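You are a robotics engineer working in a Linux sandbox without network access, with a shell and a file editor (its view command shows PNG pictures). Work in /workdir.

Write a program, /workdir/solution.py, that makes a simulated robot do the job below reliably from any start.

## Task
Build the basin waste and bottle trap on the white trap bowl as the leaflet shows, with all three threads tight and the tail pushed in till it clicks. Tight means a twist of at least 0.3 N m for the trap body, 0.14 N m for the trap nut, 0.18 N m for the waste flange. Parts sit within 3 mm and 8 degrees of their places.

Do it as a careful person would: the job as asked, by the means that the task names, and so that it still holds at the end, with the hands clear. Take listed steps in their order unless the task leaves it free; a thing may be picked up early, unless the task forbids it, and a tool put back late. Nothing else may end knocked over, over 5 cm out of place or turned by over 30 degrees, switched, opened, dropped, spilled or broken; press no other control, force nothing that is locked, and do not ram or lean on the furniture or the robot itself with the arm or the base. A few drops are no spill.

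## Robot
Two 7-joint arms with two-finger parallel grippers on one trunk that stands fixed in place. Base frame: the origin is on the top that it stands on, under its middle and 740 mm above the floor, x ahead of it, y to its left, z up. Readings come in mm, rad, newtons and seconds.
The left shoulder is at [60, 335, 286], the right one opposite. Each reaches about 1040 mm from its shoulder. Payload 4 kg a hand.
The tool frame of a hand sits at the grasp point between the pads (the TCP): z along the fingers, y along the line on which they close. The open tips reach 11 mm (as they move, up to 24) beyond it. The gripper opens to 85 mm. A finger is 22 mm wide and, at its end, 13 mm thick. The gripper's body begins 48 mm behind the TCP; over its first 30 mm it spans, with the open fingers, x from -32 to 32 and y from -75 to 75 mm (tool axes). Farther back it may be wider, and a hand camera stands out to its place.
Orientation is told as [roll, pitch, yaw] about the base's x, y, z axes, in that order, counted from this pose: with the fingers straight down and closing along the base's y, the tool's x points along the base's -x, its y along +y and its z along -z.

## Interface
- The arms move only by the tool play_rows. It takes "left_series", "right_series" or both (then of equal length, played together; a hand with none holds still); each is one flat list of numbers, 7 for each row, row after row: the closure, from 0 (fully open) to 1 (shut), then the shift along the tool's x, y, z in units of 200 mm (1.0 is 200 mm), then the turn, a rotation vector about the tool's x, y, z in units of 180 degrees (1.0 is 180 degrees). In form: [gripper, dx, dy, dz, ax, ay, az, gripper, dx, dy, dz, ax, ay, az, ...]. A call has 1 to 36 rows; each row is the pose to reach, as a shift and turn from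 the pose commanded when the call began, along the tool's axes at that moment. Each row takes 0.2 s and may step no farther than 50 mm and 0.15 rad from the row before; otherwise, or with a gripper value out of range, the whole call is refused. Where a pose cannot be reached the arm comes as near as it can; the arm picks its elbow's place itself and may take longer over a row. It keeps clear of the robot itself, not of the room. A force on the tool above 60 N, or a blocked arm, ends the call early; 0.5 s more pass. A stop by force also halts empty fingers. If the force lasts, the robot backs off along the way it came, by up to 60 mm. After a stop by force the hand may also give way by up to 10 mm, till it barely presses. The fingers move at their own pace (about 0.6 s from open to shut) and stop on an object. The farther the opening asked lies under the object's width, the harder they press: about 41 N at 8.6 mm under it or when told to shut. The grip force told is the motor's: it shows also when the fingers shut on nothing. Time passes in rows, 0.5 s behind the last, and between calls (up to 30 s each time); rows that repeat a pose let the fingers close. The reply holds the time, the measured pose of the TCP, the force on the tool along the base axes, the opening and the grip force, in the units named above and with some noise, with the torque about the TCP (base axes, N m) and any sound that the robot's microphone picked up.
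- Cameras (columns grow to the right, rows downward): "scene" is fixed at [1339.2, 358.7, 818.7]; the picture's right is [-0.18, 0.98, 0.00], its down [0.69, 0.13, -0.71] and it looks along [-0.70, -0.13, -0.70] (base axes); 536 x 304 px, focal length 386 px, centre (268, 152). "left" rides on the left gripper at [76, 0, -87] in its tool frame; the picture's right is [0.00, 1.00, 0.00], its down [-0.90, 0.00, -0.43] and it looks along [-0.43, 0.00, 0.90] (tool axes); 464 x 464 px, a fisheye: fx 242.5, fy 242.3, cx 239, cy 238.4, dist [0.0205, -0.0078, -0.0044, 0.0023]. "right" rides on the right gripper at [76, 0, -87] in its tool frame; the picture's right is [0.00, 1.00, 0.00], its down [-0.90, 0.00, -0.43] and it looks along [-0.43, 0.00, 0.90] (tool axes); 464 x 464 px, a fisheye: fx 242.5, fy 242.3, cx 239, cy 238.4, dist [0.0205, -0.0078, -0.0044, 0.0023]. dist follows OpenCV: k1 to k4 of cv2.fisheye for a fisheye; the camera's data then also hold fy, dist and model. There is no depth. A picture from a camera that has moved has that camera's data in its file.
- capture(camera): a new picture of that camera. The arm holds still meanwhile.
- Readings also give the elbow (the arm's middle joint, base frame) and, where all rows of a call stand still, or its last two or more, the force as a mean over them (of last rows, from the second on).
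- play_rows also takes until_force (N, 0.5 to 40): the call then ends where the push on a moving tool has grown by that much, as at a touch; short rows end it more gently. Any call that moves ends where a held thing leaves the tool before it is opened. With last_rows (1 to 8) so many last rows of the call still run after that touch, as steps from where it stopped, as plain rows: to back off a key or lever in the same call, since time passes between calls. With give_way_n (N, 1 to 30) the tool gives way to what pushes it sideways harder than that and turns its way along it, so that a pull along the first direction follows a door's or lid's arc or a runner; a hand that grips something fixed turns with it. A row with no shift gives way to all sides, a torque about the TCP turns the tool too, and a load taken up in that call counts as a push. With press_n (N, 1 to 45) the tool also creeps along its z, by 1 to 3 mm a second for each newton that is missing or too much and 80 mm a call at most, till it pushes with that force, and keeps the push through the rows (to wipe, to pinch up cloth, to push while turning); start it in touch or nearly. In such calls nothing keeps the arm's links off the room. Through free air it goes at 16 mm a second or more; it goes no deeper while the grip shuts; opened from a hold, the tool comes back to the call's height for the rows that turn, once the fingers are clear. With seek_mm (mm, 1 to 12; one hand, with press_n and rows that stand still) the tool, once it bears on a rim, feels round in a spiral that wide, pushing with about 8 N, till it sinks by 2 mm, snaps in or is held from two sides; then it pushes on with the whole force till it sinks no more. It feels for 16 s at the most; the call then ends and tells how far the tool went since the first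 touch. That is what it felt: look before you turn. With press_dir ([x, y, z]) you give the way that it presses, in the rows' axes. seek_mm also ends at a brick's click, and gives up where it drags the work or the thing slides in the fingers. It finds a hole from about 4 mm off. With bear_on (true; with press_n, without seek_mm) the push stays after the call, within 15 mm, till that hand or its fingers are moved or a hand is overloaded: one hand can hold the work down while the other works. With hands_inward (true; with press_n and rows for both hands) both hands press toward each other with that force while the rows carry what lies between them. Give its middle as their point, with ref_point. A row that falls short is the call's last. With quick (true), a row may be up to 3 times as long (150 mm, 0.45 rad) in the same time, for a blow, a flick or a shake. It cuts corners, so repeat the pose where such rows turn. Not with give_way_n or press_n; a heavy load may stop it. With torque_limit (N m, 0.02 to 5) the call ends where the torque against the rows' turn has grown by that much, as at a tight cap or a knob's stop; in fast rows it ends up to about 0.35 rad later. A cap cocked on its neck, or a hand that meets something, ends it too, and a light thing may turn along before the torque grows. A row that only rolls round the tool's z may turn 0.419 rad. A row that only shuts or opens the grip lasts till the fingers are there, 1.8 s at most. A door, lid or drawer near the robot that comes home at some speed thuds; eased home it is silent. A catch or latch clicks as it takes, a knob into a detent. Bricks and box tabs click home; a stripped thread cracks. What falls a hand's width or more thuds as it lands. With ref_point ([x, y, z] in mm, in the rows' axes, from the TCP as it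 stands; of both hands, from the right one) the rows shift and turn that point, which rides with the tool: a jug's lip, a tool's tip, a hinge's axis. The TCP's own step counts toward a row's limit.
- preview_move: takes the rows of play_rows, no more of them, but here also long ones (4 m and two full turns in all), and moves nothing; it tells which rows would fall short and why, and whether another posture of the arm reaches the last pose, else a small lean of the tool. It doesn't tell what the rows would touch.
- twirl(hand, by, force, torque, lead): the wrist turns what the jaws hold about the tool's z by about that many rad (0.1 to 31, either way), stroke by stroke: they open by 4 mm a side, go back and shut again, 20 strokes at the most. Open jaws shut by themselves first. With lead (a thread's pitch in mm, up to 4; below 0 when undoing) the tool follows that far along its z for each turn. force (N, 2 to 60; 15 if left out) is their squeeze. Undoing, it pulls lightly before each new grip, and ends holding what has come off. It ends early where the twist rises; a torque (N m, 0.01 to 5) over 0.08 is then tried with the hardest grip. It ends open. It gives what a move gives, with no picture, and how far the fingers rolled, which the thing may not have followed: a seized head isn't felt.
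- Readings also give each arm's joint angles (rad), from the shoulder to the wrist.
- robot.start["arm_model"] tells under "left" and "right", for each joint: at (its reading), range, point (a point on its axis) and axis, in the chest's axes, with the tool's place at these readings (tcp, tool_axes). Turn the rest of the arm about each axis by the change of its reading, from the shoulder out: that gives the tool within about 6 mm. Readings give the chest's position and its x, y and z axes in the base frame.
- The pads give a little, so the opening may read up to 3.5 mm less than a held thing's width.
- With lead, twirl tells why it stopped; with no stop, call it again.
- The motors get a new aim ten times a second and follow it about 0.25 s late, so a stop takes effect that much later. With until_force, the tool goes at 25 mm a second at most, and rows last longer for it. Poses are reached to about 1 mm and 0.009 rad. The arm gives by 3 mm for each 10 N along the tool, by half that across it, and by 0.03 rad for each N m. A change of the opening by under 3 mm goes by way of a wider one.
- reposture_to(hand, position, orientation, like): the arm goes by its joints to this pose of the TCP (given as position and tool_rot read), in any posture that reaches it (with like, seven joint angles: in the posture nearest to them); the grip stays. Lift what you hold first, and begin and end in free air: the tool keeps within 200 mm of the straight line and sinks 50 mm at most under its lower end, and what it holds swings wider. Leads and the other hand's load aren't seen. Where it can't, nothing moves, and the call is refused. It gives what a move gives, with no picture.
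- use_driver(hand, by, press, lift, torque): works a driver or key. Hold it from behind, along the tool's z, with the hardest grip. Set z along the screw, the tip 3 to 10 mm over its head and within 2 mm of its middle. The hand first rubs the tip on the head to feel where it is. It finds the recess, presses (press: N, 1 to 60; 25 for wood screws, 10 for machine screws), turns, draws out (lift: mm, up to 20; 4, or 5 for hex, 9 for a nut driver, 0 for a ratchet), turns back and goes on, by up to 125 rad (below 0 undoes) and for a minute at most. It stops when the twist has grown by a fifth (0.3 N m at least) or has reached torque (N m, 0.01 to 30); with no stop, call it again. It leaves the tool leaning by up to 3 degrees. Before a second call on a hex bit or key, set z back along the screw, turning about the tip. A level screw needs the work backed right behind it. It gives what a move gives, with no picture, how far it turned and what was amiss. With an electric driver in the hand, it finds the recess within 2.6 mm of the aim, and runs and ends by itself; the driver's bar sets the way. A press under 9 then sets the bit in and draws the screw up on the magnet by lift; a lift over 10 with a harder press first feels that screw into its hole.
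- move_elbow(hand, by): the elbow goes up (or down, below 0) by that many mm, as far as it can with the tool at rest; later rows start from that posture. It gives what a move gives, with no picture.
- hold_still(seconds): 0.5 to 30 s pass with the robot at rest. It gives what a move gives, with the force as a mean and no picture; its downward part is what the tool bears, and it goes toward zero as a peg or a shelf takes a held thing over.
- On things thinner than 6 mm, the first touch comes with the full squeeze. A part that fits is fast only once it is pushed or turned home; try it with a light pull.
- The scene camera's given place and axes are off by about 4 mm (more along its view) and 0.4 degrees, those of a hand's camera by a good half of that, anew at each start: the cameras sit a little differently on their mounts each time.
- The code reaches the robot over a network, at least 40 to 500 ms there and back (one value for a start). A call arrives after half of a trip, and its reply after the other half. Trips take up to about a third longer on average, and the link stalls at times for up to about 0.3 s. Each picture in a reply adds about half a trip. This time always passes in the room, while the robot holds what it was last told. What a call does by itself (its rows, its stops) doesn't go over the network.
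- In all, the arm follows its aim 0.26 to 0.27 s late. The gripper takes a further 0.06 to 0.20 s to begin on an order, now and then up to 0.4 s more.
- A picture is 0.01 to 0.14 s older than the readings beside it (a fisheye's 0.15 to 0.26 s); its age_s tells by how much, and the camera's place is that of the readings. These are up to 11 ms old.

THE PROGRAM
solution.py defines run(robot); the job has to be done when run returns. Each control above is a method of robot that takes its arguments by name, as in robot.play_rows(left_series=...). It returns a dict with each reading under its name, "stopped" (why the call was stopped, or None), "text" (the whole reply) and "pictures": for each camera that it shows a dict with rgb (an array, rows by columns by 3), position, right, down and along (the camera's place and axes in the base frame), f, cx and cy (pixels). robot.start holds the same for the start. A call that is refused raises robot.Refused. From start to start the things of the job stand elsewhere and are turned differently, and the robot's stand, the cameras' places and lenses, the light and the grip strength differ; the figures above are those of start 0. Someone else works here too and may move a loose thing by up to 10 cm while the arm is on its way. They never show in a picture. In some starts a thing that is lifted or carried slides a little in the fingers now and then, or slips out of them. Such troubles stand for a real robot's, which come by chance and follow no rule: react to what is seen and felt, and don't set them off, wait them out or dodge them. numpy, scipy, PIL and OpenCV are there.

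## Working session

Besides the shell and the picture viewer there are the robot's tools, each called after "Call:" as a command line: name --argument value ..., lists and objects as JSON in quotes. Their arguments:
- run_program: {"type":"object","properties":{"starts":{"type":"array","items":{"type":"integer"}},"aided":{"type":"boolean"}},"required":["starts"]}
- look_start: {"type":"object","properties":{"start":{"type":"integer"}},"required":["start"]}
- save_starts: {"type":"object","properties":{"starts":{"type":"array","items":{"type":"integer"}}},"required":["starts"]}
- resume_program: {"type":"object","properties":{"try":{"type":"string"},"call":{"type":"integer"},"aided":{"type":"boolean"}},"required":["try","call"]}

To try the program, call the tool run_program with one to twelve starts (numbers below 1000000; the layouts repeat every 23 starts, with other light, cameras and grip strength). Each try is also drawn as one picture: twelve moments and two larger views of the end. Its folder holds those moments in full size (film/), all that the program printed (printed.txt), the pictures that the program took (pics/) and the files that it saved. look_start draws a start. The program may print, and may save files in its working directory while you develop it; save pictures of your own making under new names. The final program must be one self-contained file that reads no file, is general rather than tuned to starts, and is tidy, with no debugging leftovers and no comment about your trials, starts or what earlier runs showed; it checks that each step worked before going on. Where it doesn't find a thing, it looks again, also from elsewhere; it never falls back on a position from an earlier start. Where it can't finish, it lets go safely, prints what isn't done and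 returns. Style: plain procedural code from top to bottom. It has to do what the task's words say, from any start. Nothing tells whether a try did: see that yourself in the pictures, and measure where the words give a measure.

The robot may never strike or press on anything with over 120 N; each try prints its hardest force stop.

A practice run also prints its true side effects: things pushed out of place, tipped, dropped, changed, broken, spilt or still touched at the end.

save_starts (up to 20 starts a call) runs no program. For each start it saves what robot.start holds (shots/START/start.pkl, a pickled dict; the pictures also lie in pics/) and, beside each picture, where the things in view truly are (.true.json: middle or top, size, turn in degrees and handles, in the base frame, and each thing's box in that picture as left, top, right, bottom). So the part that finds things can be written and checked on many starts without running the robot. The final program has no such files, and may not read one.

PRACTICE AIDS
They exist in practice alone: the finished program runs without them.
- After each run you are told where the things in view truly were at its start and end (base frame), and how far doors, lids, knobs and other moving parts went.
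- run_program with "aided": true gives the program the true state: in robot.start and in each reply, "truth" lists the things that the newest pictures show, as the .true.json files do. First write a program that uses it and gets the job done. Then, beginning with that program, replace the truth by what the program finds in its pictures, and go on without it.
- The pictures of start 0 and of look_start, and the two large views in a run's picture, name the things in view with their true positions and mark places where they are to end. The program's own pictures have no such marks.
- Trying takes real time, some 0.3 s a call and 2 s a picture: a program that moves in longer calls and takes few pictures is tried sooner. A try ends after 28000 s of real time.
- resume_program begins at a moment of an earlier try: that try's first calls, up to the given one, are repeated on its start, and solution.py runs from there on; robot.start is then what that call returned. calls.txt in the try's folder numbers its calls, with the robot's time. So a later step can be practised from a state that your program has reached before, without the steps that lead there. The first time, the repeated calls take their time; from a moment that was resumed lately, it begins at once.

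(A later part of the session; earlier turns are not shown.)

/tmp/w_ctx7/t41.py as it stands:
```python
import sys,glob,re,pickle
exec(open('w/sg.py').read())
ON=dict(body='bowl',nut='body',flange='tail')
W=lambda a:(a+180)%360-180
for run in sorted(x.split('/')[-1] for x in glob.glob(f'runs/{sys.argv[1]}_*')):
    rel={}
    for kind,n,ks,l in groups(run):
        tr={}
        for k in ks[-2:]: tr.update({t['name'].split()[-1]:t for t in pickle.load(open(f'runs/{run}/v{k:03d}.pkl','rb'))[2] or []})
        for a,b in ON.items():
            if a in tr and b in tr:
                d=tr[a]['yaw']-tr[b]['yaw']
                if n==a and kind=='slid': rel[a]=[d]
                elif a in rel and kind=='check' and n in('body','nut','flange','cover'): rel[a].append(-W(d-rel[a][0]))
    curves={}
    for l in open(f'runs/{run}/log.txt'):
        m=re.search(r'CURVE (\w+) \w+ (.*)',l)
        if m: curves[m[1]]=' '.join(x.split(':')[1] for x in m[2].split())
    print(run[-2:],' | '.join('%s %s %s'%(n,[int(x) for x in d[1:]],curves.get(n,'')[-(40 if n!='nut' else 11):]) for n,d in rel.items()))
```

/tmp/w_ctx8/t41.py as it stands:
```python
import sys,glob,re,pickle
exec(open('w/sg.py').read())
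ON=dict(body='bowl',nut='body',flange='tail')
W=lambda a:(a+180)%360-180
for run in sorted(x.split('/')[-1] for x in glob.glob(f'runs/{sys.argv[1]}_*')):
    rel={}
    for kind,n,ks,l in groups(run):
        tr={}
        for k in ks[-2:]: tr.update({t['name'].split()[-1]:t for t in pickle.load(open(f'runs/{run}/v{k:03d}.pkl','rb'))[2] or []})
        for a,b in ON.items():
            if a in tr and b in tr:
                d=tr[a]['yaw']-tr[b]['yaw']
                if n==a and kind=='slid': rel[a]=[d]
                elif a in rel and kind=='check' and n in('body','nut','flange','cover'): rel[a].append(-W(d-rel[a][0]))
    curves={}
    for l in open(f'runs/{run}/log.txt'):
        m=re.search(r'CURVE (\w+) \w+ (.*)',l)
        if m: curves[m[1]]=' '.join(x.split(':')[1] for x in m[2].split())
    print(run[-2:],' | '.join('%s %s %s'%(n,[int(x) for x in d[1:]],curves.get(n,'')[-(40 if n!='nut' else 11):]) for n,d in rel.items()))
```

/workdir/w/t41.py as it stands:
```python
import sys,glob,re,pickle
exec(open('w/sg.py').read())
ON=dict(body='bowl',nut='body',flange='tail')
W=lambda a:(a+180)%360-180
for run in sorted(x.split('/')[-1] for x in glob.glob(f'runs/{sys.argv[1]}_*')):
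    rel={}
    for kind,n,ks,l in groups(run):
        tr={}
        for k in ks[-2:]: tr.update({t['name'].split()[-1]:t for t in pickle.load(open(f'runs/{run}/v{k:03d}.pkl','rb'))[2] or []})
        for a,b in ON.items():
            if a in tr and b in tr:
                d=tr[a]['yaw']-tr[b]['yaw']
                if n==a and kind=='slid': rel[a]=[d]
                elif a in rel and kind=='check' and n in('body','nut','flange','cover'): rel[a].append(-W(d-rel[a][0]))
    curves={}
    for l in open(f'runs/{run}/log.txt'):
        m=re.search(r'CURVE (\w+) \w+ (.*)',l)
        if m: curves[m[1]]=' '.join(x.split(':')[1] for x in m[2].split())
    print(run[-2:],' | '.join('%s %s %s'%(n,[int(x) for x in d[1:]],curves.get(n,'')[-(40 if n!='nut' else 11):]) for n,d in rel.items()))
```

Call:
run_program --starts '[138,139,140,141,142,143,144,145,146,147,153,159]' --aided true

```text
start 138: the program ran to its end; ended at 1444 s after 603 calls; force stops 0; side effects: none; picture: runs/027_start138/film.png
truly, at the start (base frame, mm): trap bowl middle [863.0, 496.0, 30.0], turned 124.0 degrees; bowl seal middle [520.0, 216.0, 26.0], turned 45.0 degrees; dip tube middle [408.0, 316.0, 69.0], turned 45.0 degrees; compression washer middle [528.0, 160.0, 13.0], turned -110.0 degrees; basin gasket middle [639.0, 335.0, 27.0], turned 45.0 degrees; hair basket middle [726.0, 603.0, 21.0], turned -99.0 degrees; waste cover middle [500.0, 404.0, 27.0], turned 94.0 degrees; trap body middle [685.0, 270.0, 39.0], turned 60.0 degrees; trap nut middle [437.0, 251.0, 25.0], turned -125.0 degrees; waste tail middle [576.0, 484.0, 64.0], turned 45.0 degrees; waste flange middle [675.0, 511.0, 9.0], turned -138.0 degrees; trap leaflet middle [452.0, 630.0,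 133.0], turned 42.0 degrees; trap kit board middle [550.0, 356.0, 16.0], turned 45.0 degrees
truly, at the end (base frame, mm): trap bowl middle [408.0, 31.0, 30.0], turned 65.0 degrees; bowl seal middle [409.0, 31.0, 48.0], turned 92.0 degrees; basin gasket middle [408.0, 31.0, 177.0], turned -41.0 degrees; hair basket middle [408.0, 31.0, 187.0], turned -119.0 degrees; waste cover middle [408.0, 31.0, 206.0], turned 10.0 degrees; trap body middle [415.0, 40.0, 89.0], turned 52.0 degrees; trap nut middle [408.0, 31.0, 128.0], turned -123.0 degrees; waste tail middle [408.0, 31.0, 138.0], turned -41.0 degrees; waste flange middle [408.0, 31.0, 177.0], turned -128.0 degrees; clip pack middle [281.0, 16.0, 9.0], turned 49.0 degrees; olive pack middle [203.0, 94.0, 9.0], turned 49.0 degrees; trap kit board middle [550.0, 356.0, 16.0], turned 45.0 degrees; trap leaflet middle [452.0, 630.0, 133.0], turned 42.0 degrees
The trap is built.

start 139: the program ran to its end; ended at 1248 s after 603 calls; force stops 0; side effects: none; picture: runs/027_start139/film.png
truly, at the start (base frame, mm): trap bowl middle [870.0, 527.0, 30.0], turned 61.0 degrees; bowl seal middle [520.0, 216.0, 26.0], turned 45.0 degrees; dip tube middle [408.0, 316.0, 69.0], turned 45.0 degrees; compression washer middle [486.0, 165.0, 12.0], turned -30.0 degrees; basin gasket middle [639.0, 335.0, 27.0], turned 45.0 degrees; hair basket middle [736.0, 588.0, 21.0], turned -18.0 degrees; waste cover middle [463.0, 280.0, 27.0], turned 52.0 degrees; trap body middle [644.0, 541.0, 45.0], turned -57.0 degrees; trap nut middle [645.0, 212.0, 11.0], turned -37.0 degrees; waste tail middle [576.0, 484.0, 64.0], turned 45.0 degrees; waste flange middle [477.0, 392.0, 23.0], turned 173.0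 degrees; trap leaflet middle [474.0, 625.0, 133.0], turned 42.0 degrees; trap kit board middle [550.0, 356.0, 16.0], turned 45.0 degrees
truly, at the end (base frame, mm): trap bowl middle [409.0, 30.0, 30.0], turned 10.0 degrees; bowl seal middle [409.0, 30.0, 48.0], turned 111.0 degrees; basin gasket middle [409.0, 30.0, 177.0], turned -39.0 degrees; hair basket middle [410.0, 29.0, 187.0], turned -90.0 degrees; waste cover middle [410.0, 29.0, 206.0], turned -34.0 degrees; trap body middle [419.0, 25.0, 89.0], turned -25.0 degrees; trap nut middle [409.0, 30.0, 128.0], turned -32.0 degrees; waste tail middle [409.0, 30.0, 138.0], turned -39.0 degrees; waste flange middle [409.0, 30.0, 177.0], turned 169.0 degrees; clip pack middle [281.0, 16.0, 9.0], turned 49.0 degrees; olive pack middle [203.0, 94.0, 9.0], turned 49.0 degrees; trap kit board middle [550.0, 356.0, 16.0], turned 45.0 degrees; trap leaflet middle [474.0, 625.0, 133.0], turned 42.0 degrees
The trap is built.

start 140: the program ran to its end; ended at 1239 s after 528 calls; force stops 0; side effects: none; picture: runs/027_start140/film.png
truly, at the start (base frame, mm): trap bowl middle [878.0, 479.0, 30.0], turned -62.0 degrees; bowl seal middle [520.0, 216.0, 26.0], turned 45.0 degrees; dip tube middle [408.0, 316.0, 69.0], turned 45.0 degrees; compression washer middle [352.0, 336.0, 13.0], turned 179.0 degrees; basin gasket middle [639.0, 335.0, 27.0], turned 45.0 degrees; hair basket middle [611.0, 218.0, 21.0], turned -137.0 degrees; waste cover middle [724.0, 453.0, 13.0], turned 20.0 degrees; trap body middle [478.0, 386.0, 53.0], turned 45.0 degrees; trap nut middle [415.0, 213.0, 11.0], turned 88.0 degrees; waste tail middle [576.0, 484.0, 64.0], turned 45.0 degrees; waste flange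 middle [540.0, 337.0, 26.0], turned 45.0 degrees; trap leaflet middle [480.0, 648.0, 133.0], turned 48.0 degrees; trap kit board middle [550.0, 356.0, 16.0], turned 45.0 degrees
truly, at the end (base frame, mm): trap bowl middle [408.0, 30.0, 30.0], turned -118.0 degrees; bowl seal middle [408.0, 30.0, 48.0], turned 94.0 degrees; basin gasket middle [407.0, 30.0, 177.0], turned -40.0 degrees; hair basket middle [409.0, 30.0, 187.0], turned 138.0 degrees; waste cover middle [409.0, 30.0, 206.0], turned -64.0 degrees; trap body middle [416.0, 37.0, 89.0], turned 40.0 degrees; trap nut middle [408.0, 30.0, 128.0], turned 106.0 degrees; waste tail middle [408.0, 30.0, 138.0], turned -40.0 degrees; waste flange middle [408.0, 30.0, 177.0], turned 40.0 degrees; clip pack middle [281.0, 16.0, 9.0], turned 49.0 degrees; olive pack middle [203.0, 94.0, 9.0], turned 49.0 degrees; trap kit board middle [550.0, 356.0, 16.0], turned 45.0 degrees; trap leaflet middle [480.0, 648.0, 133.0], turned 48.0 degrees
The trap is built.

start 141: the program ran to its end; ended at 1091 s after 511 calls; force stops 0; side effects: none; picture: runs/027_start141/film.png
truly, at the start (base frame, mm): trap bowl middle [703.0, 592.0, 30.0], turned -128.0 degrees; bowl seal middle [520.0, 216.0, 26.0], turned 45.0 degrees; dip tube middle [408.0, 316.0, 69.0], turned 45.0 degrees; compression washer middle [762.0, 496.0, 5.0], turned -143.0 degrees; basin gasket middle [639.0, 335.0, 27.0], turned 45.0 degrees; hair basket middle [804.0, 575.0, 21.0], turned 123.0 degrees; waste cover middle [622.0, 551.0, 13.0], turned 97.0 degrees; trap body middle [459.0, 152.0, 39.0], turned -29.0 degrees; trap nut middle [693.0, 252.0, 11.0], turned -46.0 degrees; waste tail middle [576.0,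 484.0, 64.0], turned 45.0 degrees; waste flange middle [346.0, 342.0, 10.0], turned 37.0 degrees; trap leaflet middle [477.0, 681.0, 133.0], turned 53.0 degrees; trap kit board middle [550.0, 356.0, 16.0], turned 45.0 degrees
truly, at the end (base frame, mm): trap bowl middle [410.0, 31.0, 30.0], turned -160.0 degrees; bowl seal middle [410.0, 31.0, 48.0], turned 123.0 degrees; basin gasket middle [409.0, 31.0, 177.0], turned -41.0 degrees; hair basket middle [410.0, 31.0, 187.0], turned 98.0 degrees; waste cover middle [410.0, 31.0, 206.0], turned 12.0 degrees; trap body middle [419.0, 25.0, 89.0], turned -34.0 degrees; trap nut middle [410.0, 31.0, 128.0], turned -43.0 degrees; waste tail middle [410.0, 31.0, 138.0], turned -40.0 degrees; waste flange middle [410.0, 31.0, 177.0], turned 104.0 degrees; clip pack middle [281.0, 16.0, 9.0], turned 49.0 degrees; olive pack middle [203.0, 94.0, 9.0], turned 49.0 degrees; trap kit board middle [550.0, 356.0, 16.0], turned 45.0 degrees; trap leaflet middle [477.0, 681.0, 133.0], turned 53.0 degrees
The trap is built.

start 142: the program ran to its end; ended at 1341 s after 592 calls; force stops 0; side effects: none; picture: runs/027_start142/film.png
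truly, at the start (base frame, mm): trap bowl middle [836.0, 551.0, 30.0], turned 178.0 degrees; bowl seal middle [520.0, 216.0, 26.0], turned 45.0 degrees; dip tube middle [408.0, 316.0, 69.0], turned 45.0 degrees; compression washer middle [610.0, 191.0, 5.0], turned -28.0 degrees; basin gasket middle [639.0, 335.0, 27.0], turned 45.0 degrees; hair basket middle [684.0, 278.0, 21.0], turned 101.0 degrees; waste cover middle [726.0, 368.0, 27.0], turned -91.0 degrees; trap body middle [499.0, 390.0, 53.0], turned -115.0 degrees; trap nut middle [574.0, 281.0, 25.0], turned 89.0 degrees; waste tail middle [576.0, 484.0, 64.0], turned 45.0 degrees; waste flange middle [389.0, 240.0, 9.0], turned -151.0 degrees; trap kit board middle [550.0, 356.0, 16.0], turned 45.0 degrees; trap leaflet middle [542.0, 686.0, 133.0], turned 46.0 degrees
truly, at the end (base frame, mm): trap bowl middle [410.0, 32.0, 30.0], turned 12.0 degrees; bowl seal middle [409.0, 32.0, 48.0], turned 111.0 degrees; basin gasket middle [410.0, 32.0, 177.0], turned -40.0 degrees; waste cover middle [410.0, 31.0, 206.0], turned -177.0 degrees; trap body middle [404.0, 22.0, 89.0], turned -118.0 degrees; trap nut middle [410.0, 32.0, 128.0], turned 94.0 degrees; waste tail middle [410.0, 32.0, 138.0], turned -40.0 degrees; waste flange middle [410.0, 32.0, 177.0], turned -140.0 degrees; clip pack middle [281.0, 16.0, 9.0], turned 49.0 degrees; olive pack middle [203.0, 94.0, 9.0], turned 49.0 degrees; trap kit board middle [550.0, 356.0, 16.0], turned 45.0 degrees; trap leaflet middle [542.0, 686.0, 133.0], turned 46.0 degrees
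The trap is built.

start 143: the program ran to its end; ended at 1216 s after 571 calls; force stops 0; side effects: none; picture: runs/027_start143/film.png
truly, at the start (base frame, mm): trap bowl middle [774.0, 480.0, 30.0], turned 151.0 degrees; bowl seal middle [520.0, 216.0, 26.0], turned 45.0 degrees; dip tube middle [408.0, 316.0, 69.0], turned 45.0 degrees; compression washer middle [493.0, 462.0, 19.0], turned 22.0 degrees; basin gasket middle [639.0, 335.0, 27.0], turned 45.0 degrees; hair basket middle [741.0, 304.0, 21.0], turned -67.0 degrees; waste cover middle [438.0, 395.0, 27.0], turned 47.0 degrees; trap body middle [470.0, 154.0, 39.0], turned 118.0 degrees; trap nut middle [345.0, 293.0, 18.0], turned -145.0 degrees; waste tail middle [576.0, 484.0, 64.0], turned 45.0 degrees; waste flange middle [489.0, 296.0, 23.0], turned 15.0 degrees; trap leaflet middle [421.0, 609.0, 133.0], turned 42.0 degrees; trap kit board middle [550.0, 356.0, 16.0], turned 45.0 degrees
truly, at the end (base frame, mm): trap bowl middle [406.0, 30.0, 30.0], turned 62.0 degrees; bowl seal middle [406.0, 29.0, 48.0], turned 19.0 degrees; basin gasket middle [406.0, 29.0, 177.0], turned -40.0 degrees; hair basket middle [406.0, 29.0, 187.0], turned -150.0 degrees; waste cover middle [406.0, 29.0, 206.0], turned -37.0 degrees; trap body middle [402.0, 40.0, 89.0], turned 114.0 degrees; trap nut middle [406.0, 30.0, 128.0], turned 36.0 degrees; waste tail middle [406.0, 30.0, 138.0], turned -41.0 degrees; waste flange middle [406.0, 30.0, 177.0], turned -9.0 degrees; clip pack middle [281.0, 16.0, 9.0], turned 49.0 degrees; olive pack middle [203.0, 94.0, 9.0], turned 49.0 degrees; trap kit board middle [550.0, 356.0, 16.0], turned 45.0 degrees; trap leaflet middle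 [421.0, 609.0, 133.0], turned 42.0 degrees
The trap is built.

start 144: the program ran to its end; ended at 1240 s after 566 calls; force stops 0; side effects: none; picture: runs/027_start144/film.png
truly, at the start (base frame, mm): trap bowl middle [690.0, 254.0, 30.0], turned -146.0 degrees; bowl seal middle [520.0, 216.0, 26.0], turned 45.0 degrees; dip tube middle [408.0, 316.0, 69.0], turned 45.0 degrees; compression washer middle [506.0, 428.0, 19.0], turned -142.0 degrees; basin gasket middle [639.0, 335.0, 27.0], turned 45.0 degrees; hair basket middle [789.0, 392.0, 21.0], turned 65.0 degrees; waste cover middle [497.0, 345.0, 27.0], turned 119.0 degrees; trap body middle [687.0, 521.0, 39.0], turned 41.0 degrees; trap nut middle [541.0, 122.0, 11.0], turned -108.0 degrees; waste tail middle [576.0, 484.0, 64.0], turned 45.0 degrees; waste flange middle [399.0, 187.0, 9.0], turned 92.0 degrees; trap leaflet middle [413.0, 552.0, 133.0], turned 43.0 degrees; trap kit board middle [550.0, 356.0, 16.0], turned 45.0 degrees
truly, at the end (base frame, mm): trap bowl middle [410.0, 32.0, 30.0], turned -142.0 degrees; bowl seal middle [410.0, 32.0, 48.0], turned 91.0 degrees; basin gasket middle [410.0, 32.0, 177.0], turned -40.0 degrees; waste cover middle [410.0, 31.0, 206.0], turned 34.0 degrees; trap body middle [419.0, 38.0, 89.0], turned 33.0 degrees; trap nut middle [410.0, 32.0, 128.0], turned -104.0 degrees; waste tail middle [410.0, 32.0, 138.0], turned -40.0 degrees; waste flange middle [410.0, 32.0, 177.0], turned 87.0 degrees; clip pack middle [281.0, 16.0, 9.0], turned 49.0 degrees; olive pack middle [203.0, 94.0, 9.0], turned 49.0 degrees; trap kit board middle [550.0, 356.0, 16.0], turned 45.0 degrees; trap leaflet middle [413.0, 552.0,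 133.0], turned 43.0 degrees
The trap is built.

start 145: the program ran to its end; ended at 1109 s after 499 calls; force stops 0; side effects: none; picture: runs/027_start145/film.png
truly, at the start (base frame, mm): trap bowl middle [805.0, 610.0, 30.0], turned -43.0 degrees; bowl seal middle [517.0, 227.0, 26.0], turned 44.0 degrees; dip tube middle [408.0, 330.0, 69.0], turned 44.0 degrees; compression washer middle [680.0, 504.0, 5.0], turned -126.0 degrees; basin gasket middle [639.0, 343.0, 27.0], turned 44.0 degrees; hair basket middle [755.0, 446.0, 21.0], turned -46.0 degrees; waste cover middle [717.0, 308.0, 13.0], turned 148.0 degrees; trap body middle [479.0, 398.0, 53.0], turned 44.0 degrees; trap nut middle [369.0, 247.0, 11.0], turned 71.0 degrees; waste tail middle [579.0, 495.0, 64.0], turned 44.0 degrees; waste flange middle [552.0, 159.0, 9.0], turned -41.0 degrees; trap leaflet middle [488.0, 651.0, 133.0], turned 44.0 degrees; trap kit board middle [550.0, 366.0, 16.0], turned 44.0 degrees
truly, at the end (base frame, mm): trap bowl middle [409.0, 31.0, 30.0], turned -99.0 degrees; bowl seal middle [409.0, 31.0, 48.0], turned 94.0 degrees; basin gasket middle [409.0, 31.0, 177.0], turned -41.0 degrees; waste cover middle [410.0, 32.0, 206.0], turned 62.0 degrees; trap body middle [418.0, 38.0, 89.0], turned 39.0 degrees; trap nut middle [409.0, 31.0, 128.0], turned 75.0 degrees; waste tail middle [409.0, 31.0, 138.0], turned -41.0 degrees; waste flange middle [409.0, 31.0, 177.0], turned 60.0 degrees; clip pack middle [281.0, 16.0, 9.0], turned 49.0 degrees; olive pack middle [203.0, 94.0, 9.0], turned 49.0 degrees; trap kit board middle [550.0, 366.0, 16.0], turned 44.0 degrees; trap leaflet middle [488.0, 651.0, 133.0], turned 44.0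 degrees
The trap is built.

start 146: the program ran to its end; ended at 1249 s after 502 calls; force stops 0; side effects: none; picture: runs/027_start146/film.png
truly, at the start (base frame, mm): trap bowl middle [658.0, 573.0, 30.0], turned -135.0 degrees; bowl seal middle [520.0, 216.0, 26.0], turned 45.0 degrees; dip tube middle [408.0, 316.0, 69.0], turned 45.0 degrees; compression washer middle [422.0, 384.0, 19.0], turned -142.0 degrees; basin gasket middle [639.0, 335.0, 27.0], turned 45.0 degrees; hair basket middle [798.0, 461.0, 21.0], turned -98.0 degrees; waste cover middle [501.0, 451.0, 27.0], turned -52.0 degrees; trap body middle [542.0, 113.0, 39.0], turned -40.0 degrees; trap nut middle [355.0, 255.0, 11.0], turned -6.0 degrees; waste tail middle [576.0, 484.0, 64.0], turned 45.0 degrees; waste flange middle [767.0, 331.0, 9.0], turned 97.0 degrees; trap leaflet middle [465.0, 654.0, 133.0], turned 45.0 degrees; trap kit board middle [550.0, 356.0, 16.0], turned 45.0 degrees
truly, at the end (base frame, mm): trap bowl middle [410.0, 30.0, 30.0], turned -132.0 degrees; bowl seal middle [410.0, 29.0, 48.0], turned 93.0 degrees; basin gasket middle [410.0, 30.0, 177.0], turned -40.0 degrees; hair basket middle [410.0, 30.0, 187.0], turned -123.0 degrees; waste cover middle [410.0, 30.0, 206.0], turned -137.0 degrees; trap body middle [417.0, 22.0, 89.0], turned -47.0 degrees; trap nut middle [410.0, 30.0, 128.0], turned -3.0 degrees; waste tail middle [410.0, 30.0, 138.0], turned -41.0 degrees; waste flange middle [410.0, 30.0, 177.0], turned 165.0 degrees; clip pack middle [281.0, 16.0, 9.0], turned 49.0 degrees; olive pack middle [203.0, 94.0, 9.0], turned 49.0 degrees; trap kit board middle [550.0, 356.0, 16.0], turned 45.0 degrees; trap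 leaflet middle [465.0, 654.0, 133.0], turned 45.0 degrees
The trap is built.

start 147: the program ran to its end; ended at 1529 s after 642 calls; force stops 0; side effects: none; picture: runs/027_start147/film.png
truly, at the start (base frame, mm): trap bowl middle [767.0, 472.0, 30.0], turned -172.0 degrees; bowl seal middle [520.0, 216.0, 26.0], turned 45.0 degrees; dip tube middle [408.0, 316.0, 69.0], turned 45.0 degrees; compression washer middle [328.0, 317.0, 5.0], turned -4.0 degrees; basin gasket middle [639.0, 335.0, 27.0], turned 45.0 degrees; hair basket middle [427.0, 201.0, 21.0], turned -180.0 degrees; waste cover middle [755.0, 337.0, 13.0], turned 74.0 degrees; trap body middle [507.0, 428.0, 53.0], turned -77.0 degrees; trap nut middle [596.0, 168.0, 11.0], turned -105.0 degrees; waste tail middle [576.0, 484.0, 64.0], turned 45.0 degrees; waste flange middle [706.0, 597.0, 9.0], turned 19.0 degrees; trap kit board middle [550.0, 356.0, 16.0], turned 45.0 degrees; trap leaflet middle [505.0, 734.0, 133.0], turned 42.0 degrees
truly, at the end (base frame, mm): trap bowl middle [410.0, 33.0, 30.0], turned 175.0 degrees; bowl seal middle [410.0, 33.0, 48.0], turned 94.0 degrees; basin gasket middle [410.0, 34.0, 177.0], turned -40.0 degrees; hair basket middle [410.0, 34.0, 187.0], turned 103.0 degrees; waste cover middle [410.0, 34.0, 206.0], turned -10.0 degrees; trap body middle [409.0, 22.0, 89.0], turned -94.0 degrees; trap nut middle [410.0, 33.0, 128.0], turned -101.0 degrees; waste tail middle [410.0, 33.0, 138.0], turned -41.0 degrees; waste flange middle [410.0, 33.0, 177.0], turned 22.0 degrees; clip pack middle [281.0, 16.0, 9.0], turned 49.0 degrees; olive pack middle [203.0, 94.0, 9.0], turned 49.0 degrees; trap kit board middle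 [550.0, 356.0, 16.0], turned 45.0 degrees
The trap is built.

start 153: the program ran to its end; ended at 1344 s after 642 calls; force stops 0; side effects: none; picture: runs/027_start153/film.png
truly, at the start (base frame, mm): trap bowl middle [700.0, 583.0, 30.0], turned -5.0 degrees; bowl seal middle [517.0, 217.0, 26.0], turned 47.0 degrees; dip tube middle [401.0, 313.0, 69.0], turned 47.0 degrees; compression washer middle [644.0, 244.0, 5.0], turned 157.0 degrees; basin gasket middle [631.0, 340.0, 27.0], turned 47.0 degrees; hair basket middle [693.0, 282.0, 21.0], turned -4.0 degrees; waste cover middle [541.0, 142.0, 13.0], turned -148.0 degrees; trap body middle [754.0, 462.0, 26.0], turned -40.0 degrees; trap nut middle [457.0, 379.0, 25.0], turned -113.0 degrees; waste tail middle [563.0, 488.0, 64.0], turned 47.0 degrees; waste flange middle [785.0, 532.0, 9.0], turned 62.0 degrees; trap leaflet middle [501.0, 726.0, 133.0], turned 49.0 degrees; trap kit board middle [541.0, 358.0, 16.0], turned 47.0 degrees
truly, at the end (base frame, mm): trap bowl middle [409.0, 31.0, 30.0], turned -111.0 degrees; bowl seal middle [409.0, 32.0, 48.0], turned 96.0 degrees; basin gasket middle [409.0, 32.0, 177.0], turned -39.0 degrees; hair basket middle [409.0, 31.0, 187.0], turned -89.0 degrees; waste cover middle [409.0, 31.0, 206.0], turned 127.0 degrees; trap body middle [415.0, 40.0, 89.0], turned 57.0 degrees; trap nut middle [409.0, 31.0, 128.0], turned -110.0 degrees; waste tail middle [409.0, 31.0, 138.0], turned -39.0 degrees; waste flange middle [409.0, 31.0, 177.0], turned 110.0 degrees; clip pack middle [281.0, 16.0, 9.0], turned 49.0 degrees; olive pack middle [203.0, 94.0, 9.0], turned 49.0 degrees; trap kit board middle [541.0, 358.0, 15.0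], turned 47.0 degrees
The trap is built.

start 159: the program ran to its end; ended at 1243 s after 511 calls; force stops 0; side effects: none; picture: runs/027_start159/film.png
truly, at the start (base frame, mm): trap bowl middle [826.0, 482.0, 30.0], turned 111.0 degrees; bowl seal middle [520.0, 216.0, 26.0], turned 45.0 degrees; dip tube middle [408.0, 316.0, 69.0], turned 45.0 degrees; compression washer middle [631.0, 249.0, 12.0], turned -66.0 degrees; basin gasket middle [639.0, 335.0, 27.0], turned 45.0 degrees; hair basket middle [776.0, 430.0, 16.0], turned 129.0 degrees; waste cover middle [658.0, 528.0, 13.0], turned 56.0 degrees; trap body middle [326.0, 302.0, 39.0], turned 147.0 degrees; trap nut middle [746.0, 305.0, 11.0], turned -148.0 degrees; waste tail middle [576.0, 484.0, 64.0], turned 45.0 degrees; waste flange middle [549.0, 130.0, 9.0], turned -8.0 degrees; trap leaflet middle [444.0, 611.0, 133.0], turned 39.0 degrees; trap kit board middle [550.0, 356.0, 16.0], turned 45.0 degrees
truly, at the end (base frame, mm): trap bowl middle [409.0, 31.0, 30.0], turned 55.0 degrees; bowl seal middle [409.0, 31.0, 48.0], turned 97.0 degrees; basin gasket middle [410.0, 31.0, 177.0], turned -40.0 degrees; hair basket middle [410.0, 31.0, 187.0], turned 85.0 degrees; waste cover middle [410.0, 31.0, 206.0], turned -30.0 degrees; trap body middle [400.0, 37.0, 89.0], turned 142.0 degrees; trap nut middle [409.0, 31.0, 128.0], turned -143.0 degrees; waste tail middle [409.0, 31.0, 138.0], turned -40.0 degrees; waste flange middle [409.0, 31.0, 177.0], turned -13.0 degrees; clip pack middle [281.0, 16.0, 9.0], turned 49.0 degrees; olive pack middle [203.0, 94.0, 9.0], turned 49.0 degrees; trap kit board middle [550.0, 356.0, 16.0], turned 45.0 degrees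; trap leaflet middle [444.0, 611.0, 133.0], turned 39.0 degrees
The trap is built.
```

```bash
cd /workdir; cp solution.py /tmp/sol_027.py; python3 w/t41.py 027; python3 w/ev.py 027 220; grep -il "leant\|CRASH\|REFUSED" runs/027_*/log.txt
```

```text
38 body [8, 8, 8, 9]  | nut [0, 0, -1]  | flange [9, 9] 
39 body [9, 10, 10, 10]  | nut [1, 0, 1]  | flange [10, 9] 
40 body [9, 9, 9, 9]  | nut [0, 0, 0]  | flange [9, 9] 
41 body [8, 8, 9, 9]  | nut [0, 0, 0]  | flange [9, 9] 
42 body [9, 10, 10, 9]  | nut [0, 0, 0]  | flange [10, 9] 
43 body [8, 9, 9, 9]  | nut [0, 0, 0]  | flange [9, 9] 
44 body [10, 10, 10, 10]  | nut [0, 0, 0]  | flange [11, 11] 
45 body [9, 10, 10, 10]  | nut [0, 0, 0]  | flange [10, 9] 
46 body [10, 10, 11, 11]  | nut [0, -1, -1]  | flange [10, 10] 
47 body [9, 10, 10, 10]  | nut [0, -1, -1]  | flange [10, 10] 
53 body [9, 9, 10, 10]  | nut [1, 0, 0]  | flange [8, 8] 
59 body [9, 9, 10, 10]  | nut [1, 0, 0]  | flange [9, 9] 
138 basket unconf; basket seek; basket notlow; basket moved x+2.1 z-2.2 p-2; basket seek; basket notlow; basket moved x-0.8 z-3.5 p+5; basket seek; basket notlow; basket setdown; basket moved x-6.3 z+5.9 p+6; basket moved x-
139 body setdown; flange seek
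140 washer setdown; washer moved x-1.6 z+1.3 p+0
141 seal moved x+0.0 z-8.5 p-1; seal LEANT
142 bowl unconf; bowl LOST@247(+6s z86); bowl gofail; basket seek
143 nut setdown; flange LOST@908(+3s z99); flange gofail
144 bowl unconf
145 tube moved x-0.3 z+1.7 p-0
146 basket moved x-3.4 z+1.0 p+8; basket moved x+3.6 z-3.5 p-5; basket seek
147 body LOST@370(+63s z130); body LOST@438(+4s z143); body gofail; basket moved x-0.3 z-4.0 p+6; basket moved x+0.8 z+3.4 p-6; basket moved x-0.7 z-3.7 p+6; basket seek; basket notlow; basket moved x-1.6 z+3.9 p-2; basket s
153 bowl unconf; body setdown; body moved x-3.5 z-1.0 p+0; flange setdown
159 basket setdown
```

```bash
cd /workdir && grep -n -i -B12 -A12 "leant" runs/027_start141/log.txt | cut -c1-330
```

```text
(no output)
```

```bash
cd /workdir && awk '/add basket/{f=1} /add cover/{f=0} f' runs/027_start138/log.txt | cut -c1-230 | head -90
```

```text
1095.2  add basket #422
1095.2   pick basket #422
1095.2    grasp basket ('[725.3 601.3 52.1]', 'yaw -105 lean 5 w 9')
1106.6      look v058 [718.2 600.2 105.8] yaw 169 lean 6 #426
1114.0      look v059 [723.1 598.9 86.0] yaw -105 lean 5 #430
1114.0    confirm basket False m 0.42/0.01   TRUE [638 573] z[0.0, 42.0] T0
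1114.0   picked EMPTY
1114.0   hunt basket 0 #430
1124.2      look v060 [699.9 546.5 200.5] yaw 82 lean 6 #434
1129.5      look v061 [735.9 572.8 200.6] yaw 162 lean 11 #437
1134.9      look v062 [711.2 631.9 199.2] yaw -118 lean 11 #440
1140.2      look v063 [667.9 623.2 199.1] yaw -38 lean 6 #443
1140.2    search True cpu 1 mount [ 1.53  0.36 -2.68 -0.2   0.25 -0.03] basket [638.4 572.6 -0.0]
1140.2   pick basket #443
1140.2    grasp basket ('[638.4 572.6 52.1]', 'yaw -165 lean 0 w 9')
1146.7      look v064 [638.6 573.1 105.0] yaw -79 lean 0 #447
1154.5      look v065 [638.6 573.8 88.1] yaw -165 lean 0 #451
1154.5    confirm basket True m 0.99/0.98 [638.4 572.7 -0.0]  TRUE [638 573] z[0.0, 42.0] T0
1154.5    grasp basket ('[638.4 572.7 52.1]', 'yaw -165 lean 0 w 9')
1168.8   picked held [0.1 -0.0 52.4] pitch -0.1 w 8.8 world [638.2 570.6 30.4]
1168.8   insert basket #460
1178.4       look v066 [405.9 33.9 259.8] yaw 170 lean 0 #464
1178.4    slid True held [1.8 0.2 49.3] pitch -0.5 w 8.8 world [407.7 33.3 210.5]  TRUE [406 34] z[207.0, 250.0] T0 m 0.83
1184.4       look v067 [406.3 30.6 256.2] yaw 170 lean 1 #469
1184.4    slid False held [2.2 0.0 48.3] pitch -0.3 w 8.8 world [407.9 30.3 207.9]  TRUE [406 31] z[204.0, 246.0] T1 m 0.86
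1190.5       > play_rows {'until_force': 5} left [406.6, 31.6, 234.3] F [0.0, 0.4, 0.8] Mz 0.0 -0.02 w 8.8 j [-0.2 -0.6] stopped in row 5 (left hand): touch #472
1210.3       > play_rows {'press_n': 10, 'seek_mm': 3} left [405.5, 32.3, 218.4] F [2.9, 0.6, 6.2] Mz 0.04 0.0 w 8.8 j [-0.2 -0.6] the left tool went since the first touch: [-2.2, 0.5, 0.1] #474
1211.5    lowered False held [2.2 0.0 48.3] pitch -0.3 w 8.8 world [407.8 31.4 170.0] 
1218.8       look v068 [405.4 31.8 255.3] yaw 170 lean 1 #481
1218.8    slid False held [4.3 -0.4 46.1] pitch -2.1 w 8.8 world [409.5 31.0 209.2] T2.0@-169  TRUE [406 32] z[202.0, 246.0] T2 m 0.88
1225.8       > play_rows {'until_force': 5} left [406.3, 31.7, 234.3] F [0.1, 0.3, 0.1] Mz -0.03 -0.01 w 8.8 j [-0.2 -0.6] stopped in row 4 (left hand): touch #485
1237.1       > play_rows {'press_n': 10, 'seek_mm': 3} left [409.8, 31.9, 218.9] F [0.7, -0.7, 0.0] Mz 0.03 0.03 w 8.8 j [-0.2 -0.6] the left tool went since the first touch: [3.6, 0.5, -15.3]|stopped in row 3 (left hand): it sank
1238.3    lowered False held [4.3 -0.4 46.1] pitch -2.1 w 8.8 world [413.5 30.8 172.8] T1.3@176 
1245.5       look v069 [405.8 31.7 254.0] yaw 170 lean 2 #494
1245.5    slid True held [3.5 -0.4 42.6] pitch 2.8 w 8.8 world [407.6 30.9 211.3] T4.9@-9  TRUE [404 31] z[200.0, 245.0] T4 m 0.84
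1251.5       look v070 [402.5 32.7 248.2] yaw 170 lean 3 #499
1251.5    slid False held [3.1 -0.1 43.7] pitch 2.5 w 8.8 world [407.8 31.3 204.8]  TRUE [404 32] z[196.0, 239.0] T1 m 0.91
1259.2       > play_rows {'until_force': 5} left [404.4, 32.0, 233.7] F [1.6, 1.2, 1.9] Mz -0.01 0.0 w 8.8 j [-0.2 -0.6] stopped in row 3 (left hand): touch #504
1277.9       > play_rows {'press_n': 10, 'seek_mm': 3} left [404.7, 33.1, 233.3] F [1.4, -0.2, 9.4] Mz 0.02 0.07 w 8.8 j [-0.2 -0.6] the left tool went since the first touch: [0.8, 1.4, -0.5] #506
1279.1    lowered False held [3.1 -0.1 43.7] pitch 2.5 w 8.8 world [410.0 31.3 189.9] 
1281.8   set_down 1.4 #509
1281.8    landing ('[460.2 256.6 57.5]', 'lean 3')
1290.1       look v071 [459.6 255.6 82.4] yaw 168 lean 3 #514
1290.1    slid True held [-3.2 0.1 49.6] pitch 8.8 w 8.8 world [458.4 254.8 32.7] T6.4@0  TRUE [460 255] z[29.0, 74.0] T5 m 0.97
1290.1    landing ('[460.6 255.8 63.5]', 'lean 9')
1296.2       look v072 [460.4 255.5 87.6] yaw 169 lean 9 #519
1296.2    slid False held [-3.2 0.1 49.5] pitch 9.0 w 8.8 world [464.9 254.8 38.2]  TRUE [464 255] z[35.0, 79.0] T2 m 1.02
1301.0      > play_rows {'until_force': 4} left [459.7, 255.3, 66.1] F [-0.8, -0.7, 0.8] Mz 0.0 0.01 w 8.8 j [-0.1 -0.1] stopped in row 14 (left hand): touch #520
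1305.7   pick basket #523
1305.7    grasp basket ('[464.4 254.5 66.2]', 'yaw 165 lean 0 w 9')
1311.1      look v073 [464.5 253.8 118.5] yaw -109 lean 0 #526
1317.2      look v074 [465.3 255.3 101.1] yaw 165 lean 0 #529
1317.2    confirm basket True m 1.11/1.16 [464.7 255.1 14.0]  TRUE [465 255] z[14.0, 56.0] T0
1317.2    grasp basket ('[464.7 255.1 66.2]', 'yaw 165 lean 0 w 9')
1332.7   picked held [0.2 -0.3 51.9] pitch 0.0 w 8.7 world [462.6 256.9 42.7]
1332.7   insert basket #539
1339.8       look v075 [409.4 30.6 259.5] yaw 170 lean 0 #543
1339.8    slid True held [0.1 0.9 47.5] pitch 6.0 w 8.7 world [409.1 29.6 212.0] T6.7@10  TRUE [410 31] z[208.0, 250.0] T0 m 0.85
1346.0       look v076 [404.1 30.7 255.6] yaw 170 lean 6 #548
1346.0    slid True held [1.5 -0.1 50.4] pitch -0.7 w 8.7 world [411.0 31.4 205.6] T6.9@-171  TRUE [408 31] z[202.0, 249.0] T6 m 0.88
1350.8       look v077 [407.2 32.0 257.5] yaw 170 lean 1 #552
1350.8    slid False held [1.8 -0.2 49.7] pitch -0.8 w 8.7 world [408.3 31.9 207.7]  TRUE [407 32] z[206.0, 248.0] T1 m 0.85
1360.9       > play_rows {'until_force': 5} left [407.5, 32.1, 217.9] F [1.5, 0.5, 0.9] Mz -0.01 0.01 w 8.7 j [-0.1 -0.6] stopped in row 14 (left hand): touch #557
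1362.0    lowered True held [1.8 -0.2 49.7] pitch -0.8 w 8.7 world [407.9 31.7 168.1] 
1369.9       look v078 [408.5 31.3 263.1] yaw 170 lean 0 #564
1375.5       look v079 [406.5 30.7 263.3] yaw -100 lean 0 #567
1375.5    check basket SEATED [407.9 31.6 166.0] flat m 0.74 alt m 0.38 [407.1 30.7 174.3] T13.0@75  TRUE [408 32] z[166.0, 208.0] T0
```

```bash
cd /workdir && cat w/ev.py; awk '/add seal/{f=1} /add tube/{f=0} f' runs/027_start141/log.txt | cut -c1-330 | head -40; cat runs/027_start141/printed.txt
```

```text
import re,sys,glob
for d in sorted(glob.glob(f'/workdir/runs/{sys.argv[1]}_start*'),key=lambda d:int(d.split('start')[1])):
    out=[];cur=None;last=None;tp=0
    for l in open(d+'/log.txt'):
        t=float(l[:6]) if re.match(r' *\d+\.\d ',l) else 0
        m=re.search(r' add (\w+)',l)
        if m: cur=m[1]
        m=re.search(r'(picked|slid \w+) held \[(\S+) \S+ (\S+)\] pitch (\S+) w (\S+)',l)
        if m:
            v=[float(m[i]) for i in (2,3,4)]
            if m[1]=='picked': tp=t
            elif (v[1]-last[1]>1.2 or abs(v[0]-last[0])>2 or abs(v[2]-last[2])>3 or v[1]-last[1]<-4): out.append(f'{cur} moved x{v[0]-last[0]:+.1f} z{v[1]-last[1]:+.1f} p{v[2]-last[2]:+.0f}')
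            last=v
        if 'left the tool' in l: out.append(f'{cur} LOST@{t:.0f}(+{t-tp:.0f}s z{re.search(r"left .[^,]*,[^,]*, ([0-9]+)",l)[1]})')
        if 'seek_mm' in l: out.append(f'{cur} seek')
        if 'lowered False' in l: out.append(f'{cur} notlow')
        if 'screwed False' in l: out.append(f'{cur} notscrewed')
        if re.search(r'check \w+ (LOOSE|MISSING)',l): out.append(f'{cur} '+re.search(r'LOOSE|MISSING',l)[0])
        if re.search(r'confirm \w+ False',l): out.append(f'{cur} unconf')
        if 'crack' in l: out.append(f'{cur} CRACK')
        if 'REFUSED' in l: out.append(f'{cur} REFUSED')
        if 'GO FAILED' in l: out.append(f'{cur} gofail')
        if ' unwind' in l: out.append(f'{cur} unwind')
        if 'leant' in l or 'other arm' in l: out.append(f'{cur} LEANT')
        if 'CRASH' in l: out.append('CRASH')
        if re.search(r' set_down',l) and cur!='bowl': out.append(f'{cur} setdown')
    o=[]
    for x in out:
        if o and o[-1][0]==x: o[-1][1]+=1
        else: o.append([x,1])
    print(d.split('start')[1],'; '.join(x+(f'*{n}' if n>1 else '') for x,n in o)[:int(sys.argv[2]) if len(sys.argv)>2 else 420])
 172.4  add seal #86
 172.4   pick seal #86
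 172.4    grasp seal ('[520.0 216.0 42.1]', 'yaw 90 lean 0 w 56')
 176.5      look v018 [520.6 215.9 137.0] yaw 176 lean 0 #89
 184.3      look v019 [520.6 215.3 72.9] yaw 90 lean 0 #93
 184.3    confirm seal True m 0.97/0.96 [520.4 215.7 24.0]  TRUE [520 216] z[24.0, 28.0] T0
 184.3    grasp seal ('[520.4 215.7 42.1]', 'yaw 90 lean 0 w 56')
 193.8   picked held [0.4 -0.1 18.1] pitch -0.2 w 54.9 world [519.7 215.7 55.0]
 193.8   insert seal #100
 199.1       look v020 [409.0 30.8 99.4] yaw 170 lean 0 #104
 199.1    slid True held [0.4 -0.0 9.6] pitch -1.3 w 54.9 world [409.4 30.7 89.8] T2.7@109  TRUE [409 31] z[88.0, 95.0] T3 m 0.93
 203.7       look v021 [408.8 31.2 91.6] yaw 170 lean 3 #109
 203.7    slid False held [0.4 -0.0 9.7] pitch -1.2 w 54.9 world [409.0 31.6 81.9]  TRUE [409 31] z[81.0, 86.0] T0 m 0.92
 212.1       > play_rows {'until_force': 3.5} left [408.6, 31.3, 67.1] F [0.4, -0.2, 1.4] Mz 0.0 0.01 w 54.9 j [ 0.4 -0.2] stopped in row 15 (left hand): touch (hand on the other arm) #114
 212.9    lowered True held [0.4 -0.0 9.7] pitch -1.2 w 54.9 world [408.8 31.7 57.4] 
 218.3       look v022 [408.6 31.6 134.1] yaw 170 lean 0 #121
 225.0       look v023 [409.3 30.1 135.5] yaw -100 lean 0 #125
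 225.0    check seal SEATED [408.8 31.0 46.0] flat m 0.94 alt m 0.74 [409.4 31.7 51.2] T7.6@151  TRUE [409 31] z[46.0, 50.0] T0
The trap is built.
```

```bash
cd /workdir && grep -h "slid" runs/027_*/log.txt | wc -l; for d in runs/027_start*; do echo "== $d $(ls $d/v*.pkl | wc -l)"; awk '/add basket/{f=1} /add cover/{f=0} f' $d/log.txt | grep -E "picked held|slid|seek_mm|lowered|check" | cut -c1-170 | head -9; done 2>&1 | grep -v "^$" | sed 's/  */ /g' | head -90
```

```text
165
== runs/027_start138 85
1168.8 picked held [0.1 -0.0 52.4] pitch -0.1 w 8.8 world [638.2 570.6 30.4]
1178.4 slid True held [1.8 0.2 49.3] pitch -0.5 w 8.8 world [407.7 33.3 210.5] TRUE [406 34] z[207.0, 250.0] T0 m 0.83
1184.4 slid False held [2.2 0.0 48.3] pitch -0.3 w 8.8 world [407.9 30.3 207.9] TRUE [406 31] z[204.0, 246.0] T1 m 0.86
1210.3 > play_rows {'press_n': 10, 'seek_mm': 3} left [405.5, 32.3, 218.4] F [2.9, 0.6, 6.2] Mz 0.04 0.0 w 8.8 j [-0.2 -0.6] the left tool went since the first touc
1211.5 lowered False held [2.2 0.0 48.3] pitch -0.3 w 8.8 world [407.8 31.4 170.0] 
1218.8 slid False held [4.3 -0.4 46.1] pitch -2.1 w 8.8 world [409.5 31.0 209.2] T2.0@-169 TRUE [406 32] z[202.0, 246.0] T2 m 0.88
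1237.1 > play_rows {'press_n': 10, 'seek_mm': 3} left [409.8, 31.9, 218.9] F [0.7, -0.7, 0.0] Mz 0.03 0.03 w 8.8 j [-0.2 -0.6] the left tool went since the first to
1238.3 lowered False held [4.3 -0.4 46.1] pitch -2.1 w 8.8 world [413.5 30.8 172.8] T1.3@176 
1245.5 slid True held [3.5 -0.4 42.6] pitch 2.8 w 8.8 world [407.6 30.9 211.3] T4.9@-9 TRUE [404 31] z[200.0, 245.0] T4 m 0.84
== runs/027_start139 79
1163.4 picked held [-2.7 -0.3 51.9] pitch 4.6 w 9.0 world [734.6 587.2 29.2]
1172.6 slid False held [-2.6 0.2 52.3] pitch 4.1 w 9.0 world [409.5 28.0 207.4] TRUE [410 28] z[208.0, 250.0] T0 m 0.93
1181.0 lowered True held [-2.6 0.2 52.3] pitch 4.1 w 9.0 world [408.9 28.5 165.5] 
1191.2 check basket SEATED [408.8 29.3 166.0] flat m 0.71 alt m 0.39 [409.2 27.6 171.1] T16.3@90 TRUE [409 29] z[166.0, 208.0] T0
== runs/027_start140 71
1144.7 picked held [0.3 -0.5 52.6] pitch 0.0 w 8.6 world [611.5 217.8 30.6]
1151.7 slid False held [-0.2 0.3 53.4] pitch -0.6 w 8.6 world [407.7 30.0 207.3] TRUE [408 30] z[209.0, 251.0] T0 m 0.81
1160.3 lowered True held [-0.2 0.3 53.4] pitch -0.6 w 8.6 world [409.0 30.0 165.0] 
1172.5 check basket SEATED [408.4 30.0 166.0] flat m 0.68 alt m 0.37 [404.4 28.2 172.1] T19.0@31 TRUE [409 30] z[166.0, 208.0] T0
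== runs/027_start141 69
1005.5 picked held [-8.9 0.2 50.9] pitch 14.1 w 8.5 world [800.2 574.0 29.3]
1014.8 slid False held [-8.3 0.4 49.6] pitch 14.8 w 8.5 world [410.1 31.0 210.4] T0.9@19 TRUE [410 31] z[209.0, 251.0] T0 m 0.78
1023.3 lowered True held [-8.3 0.4 49.6] pitch 14.8 w 8.5 world [409.6 31.5 167.5] 
1032.9 check basket SEATED [409.2 32.0 166.0] flat m 0.87 alt m 0.52 [408.3 31.1 174.9] T12.4@73 TRUE [409 32] z[166.0, 208.0] T0
== runs/027_start142 85
1222.6 picked held [-0.1 -0.7 52.9] pitch 0.0 w 8.9 world [684.1 277.8 29.7]
1230.5 slid False held [-0.2 0.3 53.8] pitch -0.5 w 8.9 world [410.4 30.2 207.8] TRUE [411 31] z[209.0, 251.0] T1 m 0.91
1257.8 > play_rows {'press_n': 10, 'seek_mm': 3} left [412.3, 32.5, 218.6] F [-2.1, -2.0, 9.5] Mz 0.03 -0.07 w 8.9 j [-0.1 -0.5] the left tool went since the first 
1258.8 lowered True held [-0.2 0.3 53.8] pitch -0.5 w 8.9 world [411.8 32.1 164.8] 
1270.7 check basket SEATED [410.8 31.4 166.0] flat m 0.90 alt m 0.53 [408.1 30.0 173.0] T17.2@30 TRUE [411 32] z[166.0, 208.0] T0
== runs/027_start143 78
1128.0 picked held [-0.5 -0.5 51.6] pitch 0.0 w 8.6 world [741.3 303.1 30.5]
1136.6 slid False held [-0.1 -0.2 51.4] pitch -0.5 w 8.6 world [407.7 29.3 207.0] T1.3@-130 TRUE [407 29] z[207.0, 249.0] T0 m 0.85
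1144.7 lowered True held [-0.1 -0.2 51.4] pitch -0.5 w 8.6 world [406.0 29.2 166.3] 
1155.8 check basket SEATED [406.2 29.2 166.0] flat m 0.83 alt m 0.45 [406.6 27.5 170.0] T15.7@90 TRUE [406 29] z[166.0, 208.0] T0
== runs/027_start144 79
1153.8 picked held [-2.5 0.6 52.4] pitch 4.8 w 8.7 world [788.1 391.7 29.4]
1162.7 slid False held [-2.3 0.3 53.3] pitch 3.8 w 8.7 world [408.1 33.2 206.2] T1.0@166 TRUE [408 34] z[207.0, 249.0] T0 m 0.91
1170.8 lowered True held [-2.3 0.3 53.3] pitch 3.8 w 8.7 world [410.6 30.7 165.4] 
1183.0 check basket SEATED [410.4 31.3 166.0] flat m 0.57 alt m 0.38 [410.1 31.3 175.9] T10.7@-18 TRUE [410 31] z[166.0, 208.0] T0
== runs/027_start145 68
1022.0 picked held [-2.1 0.6 51.5] pitch 4.9 w 8.7 world [755.8 444.6 31.1]
1030.5 slid False held [-2.2 0.3 51.9] pitch 4.6 w 8.7 world [407.9 33.3 208.0] TRUE [408 34] z[208.0, 250.0] T0 m 0.93
1040.1 lowered True held [-2.2 0.3 51.9] pitch 4.6 w 8.7 world [409.9 31.3 165.6] 
1050.5 check basket SEATED [409.6 31.2 166.0] flat m 0.89 alt m 0.50 [406.3 30.3 172.2] T17.4@24 TRUE [410 31] z[166.0, 208.0] T0
== runs/027_start146 70
1118.0 picked held [-5.8 0.2 53.0] pitch 9.4 w 8.5 world [795.7 460.3 30.9]
1127.9 slid True held [-9.2 0.9 54.0] pitch 17.0 w 8.5 world [406.3 29.3 205.4] T8.0@5 TRUE [410 30] z[207.0, 249.0] T0 m 0.85
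1134.5 slid True held [-5.6 1.4 50.5] pitch 12.4 w 8.5 world [412.7 27.5 211.9] T4.8@155 TRUE [411 29] z[207.0, 254.0] T8 m 0.79
1140.3 slid False held [-5.7 1.6 50.7] pitch 12.5 w 8.5 world [408.9 30.6 206.5] TRUE [408 31] z[203.0, 248.0] T4 m 0.91
1168.5 > play_rows {'press_n': 10, 'seek_mm': 3} left [402.1, 28.9, 219.5] F [2.8, -0.9, 7.1] Mz 0.06 0.01 w 8.5 j [-0.1 -0.8] the left tool went since the first to
1169.7 lowered True held [-5.7 1.6 50.7] pitch 12.5 w 8.5 world [408.2 29.0 168.9] T0.8@145 
1182.0 check basket SEATED [408.7 29.8 166.0] flat m 0.73 alt m 0.41 [409.2 27.7 170.7] T17.3@89 TRUE [409 30] z[166.0, 208.0] T0
== runs/027_start147 89
1301.8 picked held [0.4 -0.2 53.0] pitch -0.1 w 8.9 world [428.4 201.2 29.1]
1309.6 slid True held [0.1 0.1 49.0] pitch 5.6 w 8.9 world [410.6 33.5 212.5] T5.9@-9 TRUE [411 33] z[208.0, 251.0] T1 m 0.91
1316.2 slid True held [0.9 -0.1 52.4] pitch 0.0 w 8.9 world [412.2 34.1 203.5] T5.9@175 TRUE [410 34] z[201.0, 247.0] T6 m 0.90
1321.1 slid True held [0.2 0.2 48.7] pitch 5.6 w 8.9 world [408.4 33.0 210.2] T5.8@0 TRUE [409 33] z[206.0, 248.0] T1 m 0.94
1327.0 slid False held [0.2 0.3 48.7] pitch 5.7 w 8.9 world [409.5 33.1 206.7] TRUE [408 34] z[201.0, 246.0] T5 m 0.93
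1355.8 > play_rows {'press_n': 10, 'seek_mm': 3} left [404.5, 35.8, 218.1] F [1.4, -1.1, 6.8] Mz 0.01 0.03 w 8.9 j [ 0. -0.6] the left tool went since the first to
1357.0 lowered False held [0.2 0.3 48.7] pitch 5.7 w 8.9 world [409.6 34.7 169.7] 
1364.4 slid True held [-1.4 0.2 52.6] pitch 3.9 w 8.9 world [408.2 33.5 203.3] T2.0@-173 TRUE [408 33] z[203.0, 246.0] T2 m 0.94
1374.0 slid False held [-1.5 0.1 51.6] pitch 5.2 w 8.9 world [465.7 255.1 39.7] T1.2@-19 TRUE [466 255] z[39.0, 81.0] T0 m 1.05
== runs/027_start153 87
1262.6 picked held [0.3 -0.8 51.8] pitch 0.0 w 8.6 world [693.0 282.3 29.9]
1270.1 slid False held [0.4 0.3 51.8] pitch -0.2 w 8.6 world [408.9 30.3 206.7] TRUE [409 31] z[207.0, 249.0] T1 m 0.90
1277.5 lowered True held [0.4 0.3 51.8] pitch -0.2 w 8.6 world [409.5 31.0 165.7] 
1288.0 check basket SEATED [409.8 31.2 166.0] flat m 0.72 alt m 0.34 [406.8 29.4 171.7] T17.3@34 TRUE [410 31] z[166.0, 208.0] T0
== runs/027_start159 72
1101.9 picked held [-34.4 -0.3 22.3] pitch 80.9 w 8.8 world [757.2 417.7 42.4] T84.9@45
1111.9 slid False held [-34.4 -0.3 22.3] pitch 80.9 w 8.8 world [688.0 405.6 41.0] T6.3@23 TRUE [689 406] z[41.0, 85.0] T4 m 0.52
1145.6 picked held [-0.2 0.5 52.4] pitch 0.2 w 8.7 world [687.8 404.6 44.5]
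1154.7 slid False held [-0.2 0.3 53.2] pitch -0.5 w 8.7 world [407.6 30.9 205.4] T0.9@139 TRUE [408 31] z[207.0, 249.0] T0 m 0.88
1165.1 lowered True held [-0.2 0.3 53.2] pitch -0.5 w 8.7 world [408.8 30.7 164.9] 
1177.6 check basket SEATED [409.0 30.9 166.0] flat m 0.63 alt m 0.34 [411.5 31.3 184.3] T10.6@-29 TRUE [409 31] z[166.0, 208.0] T0
```

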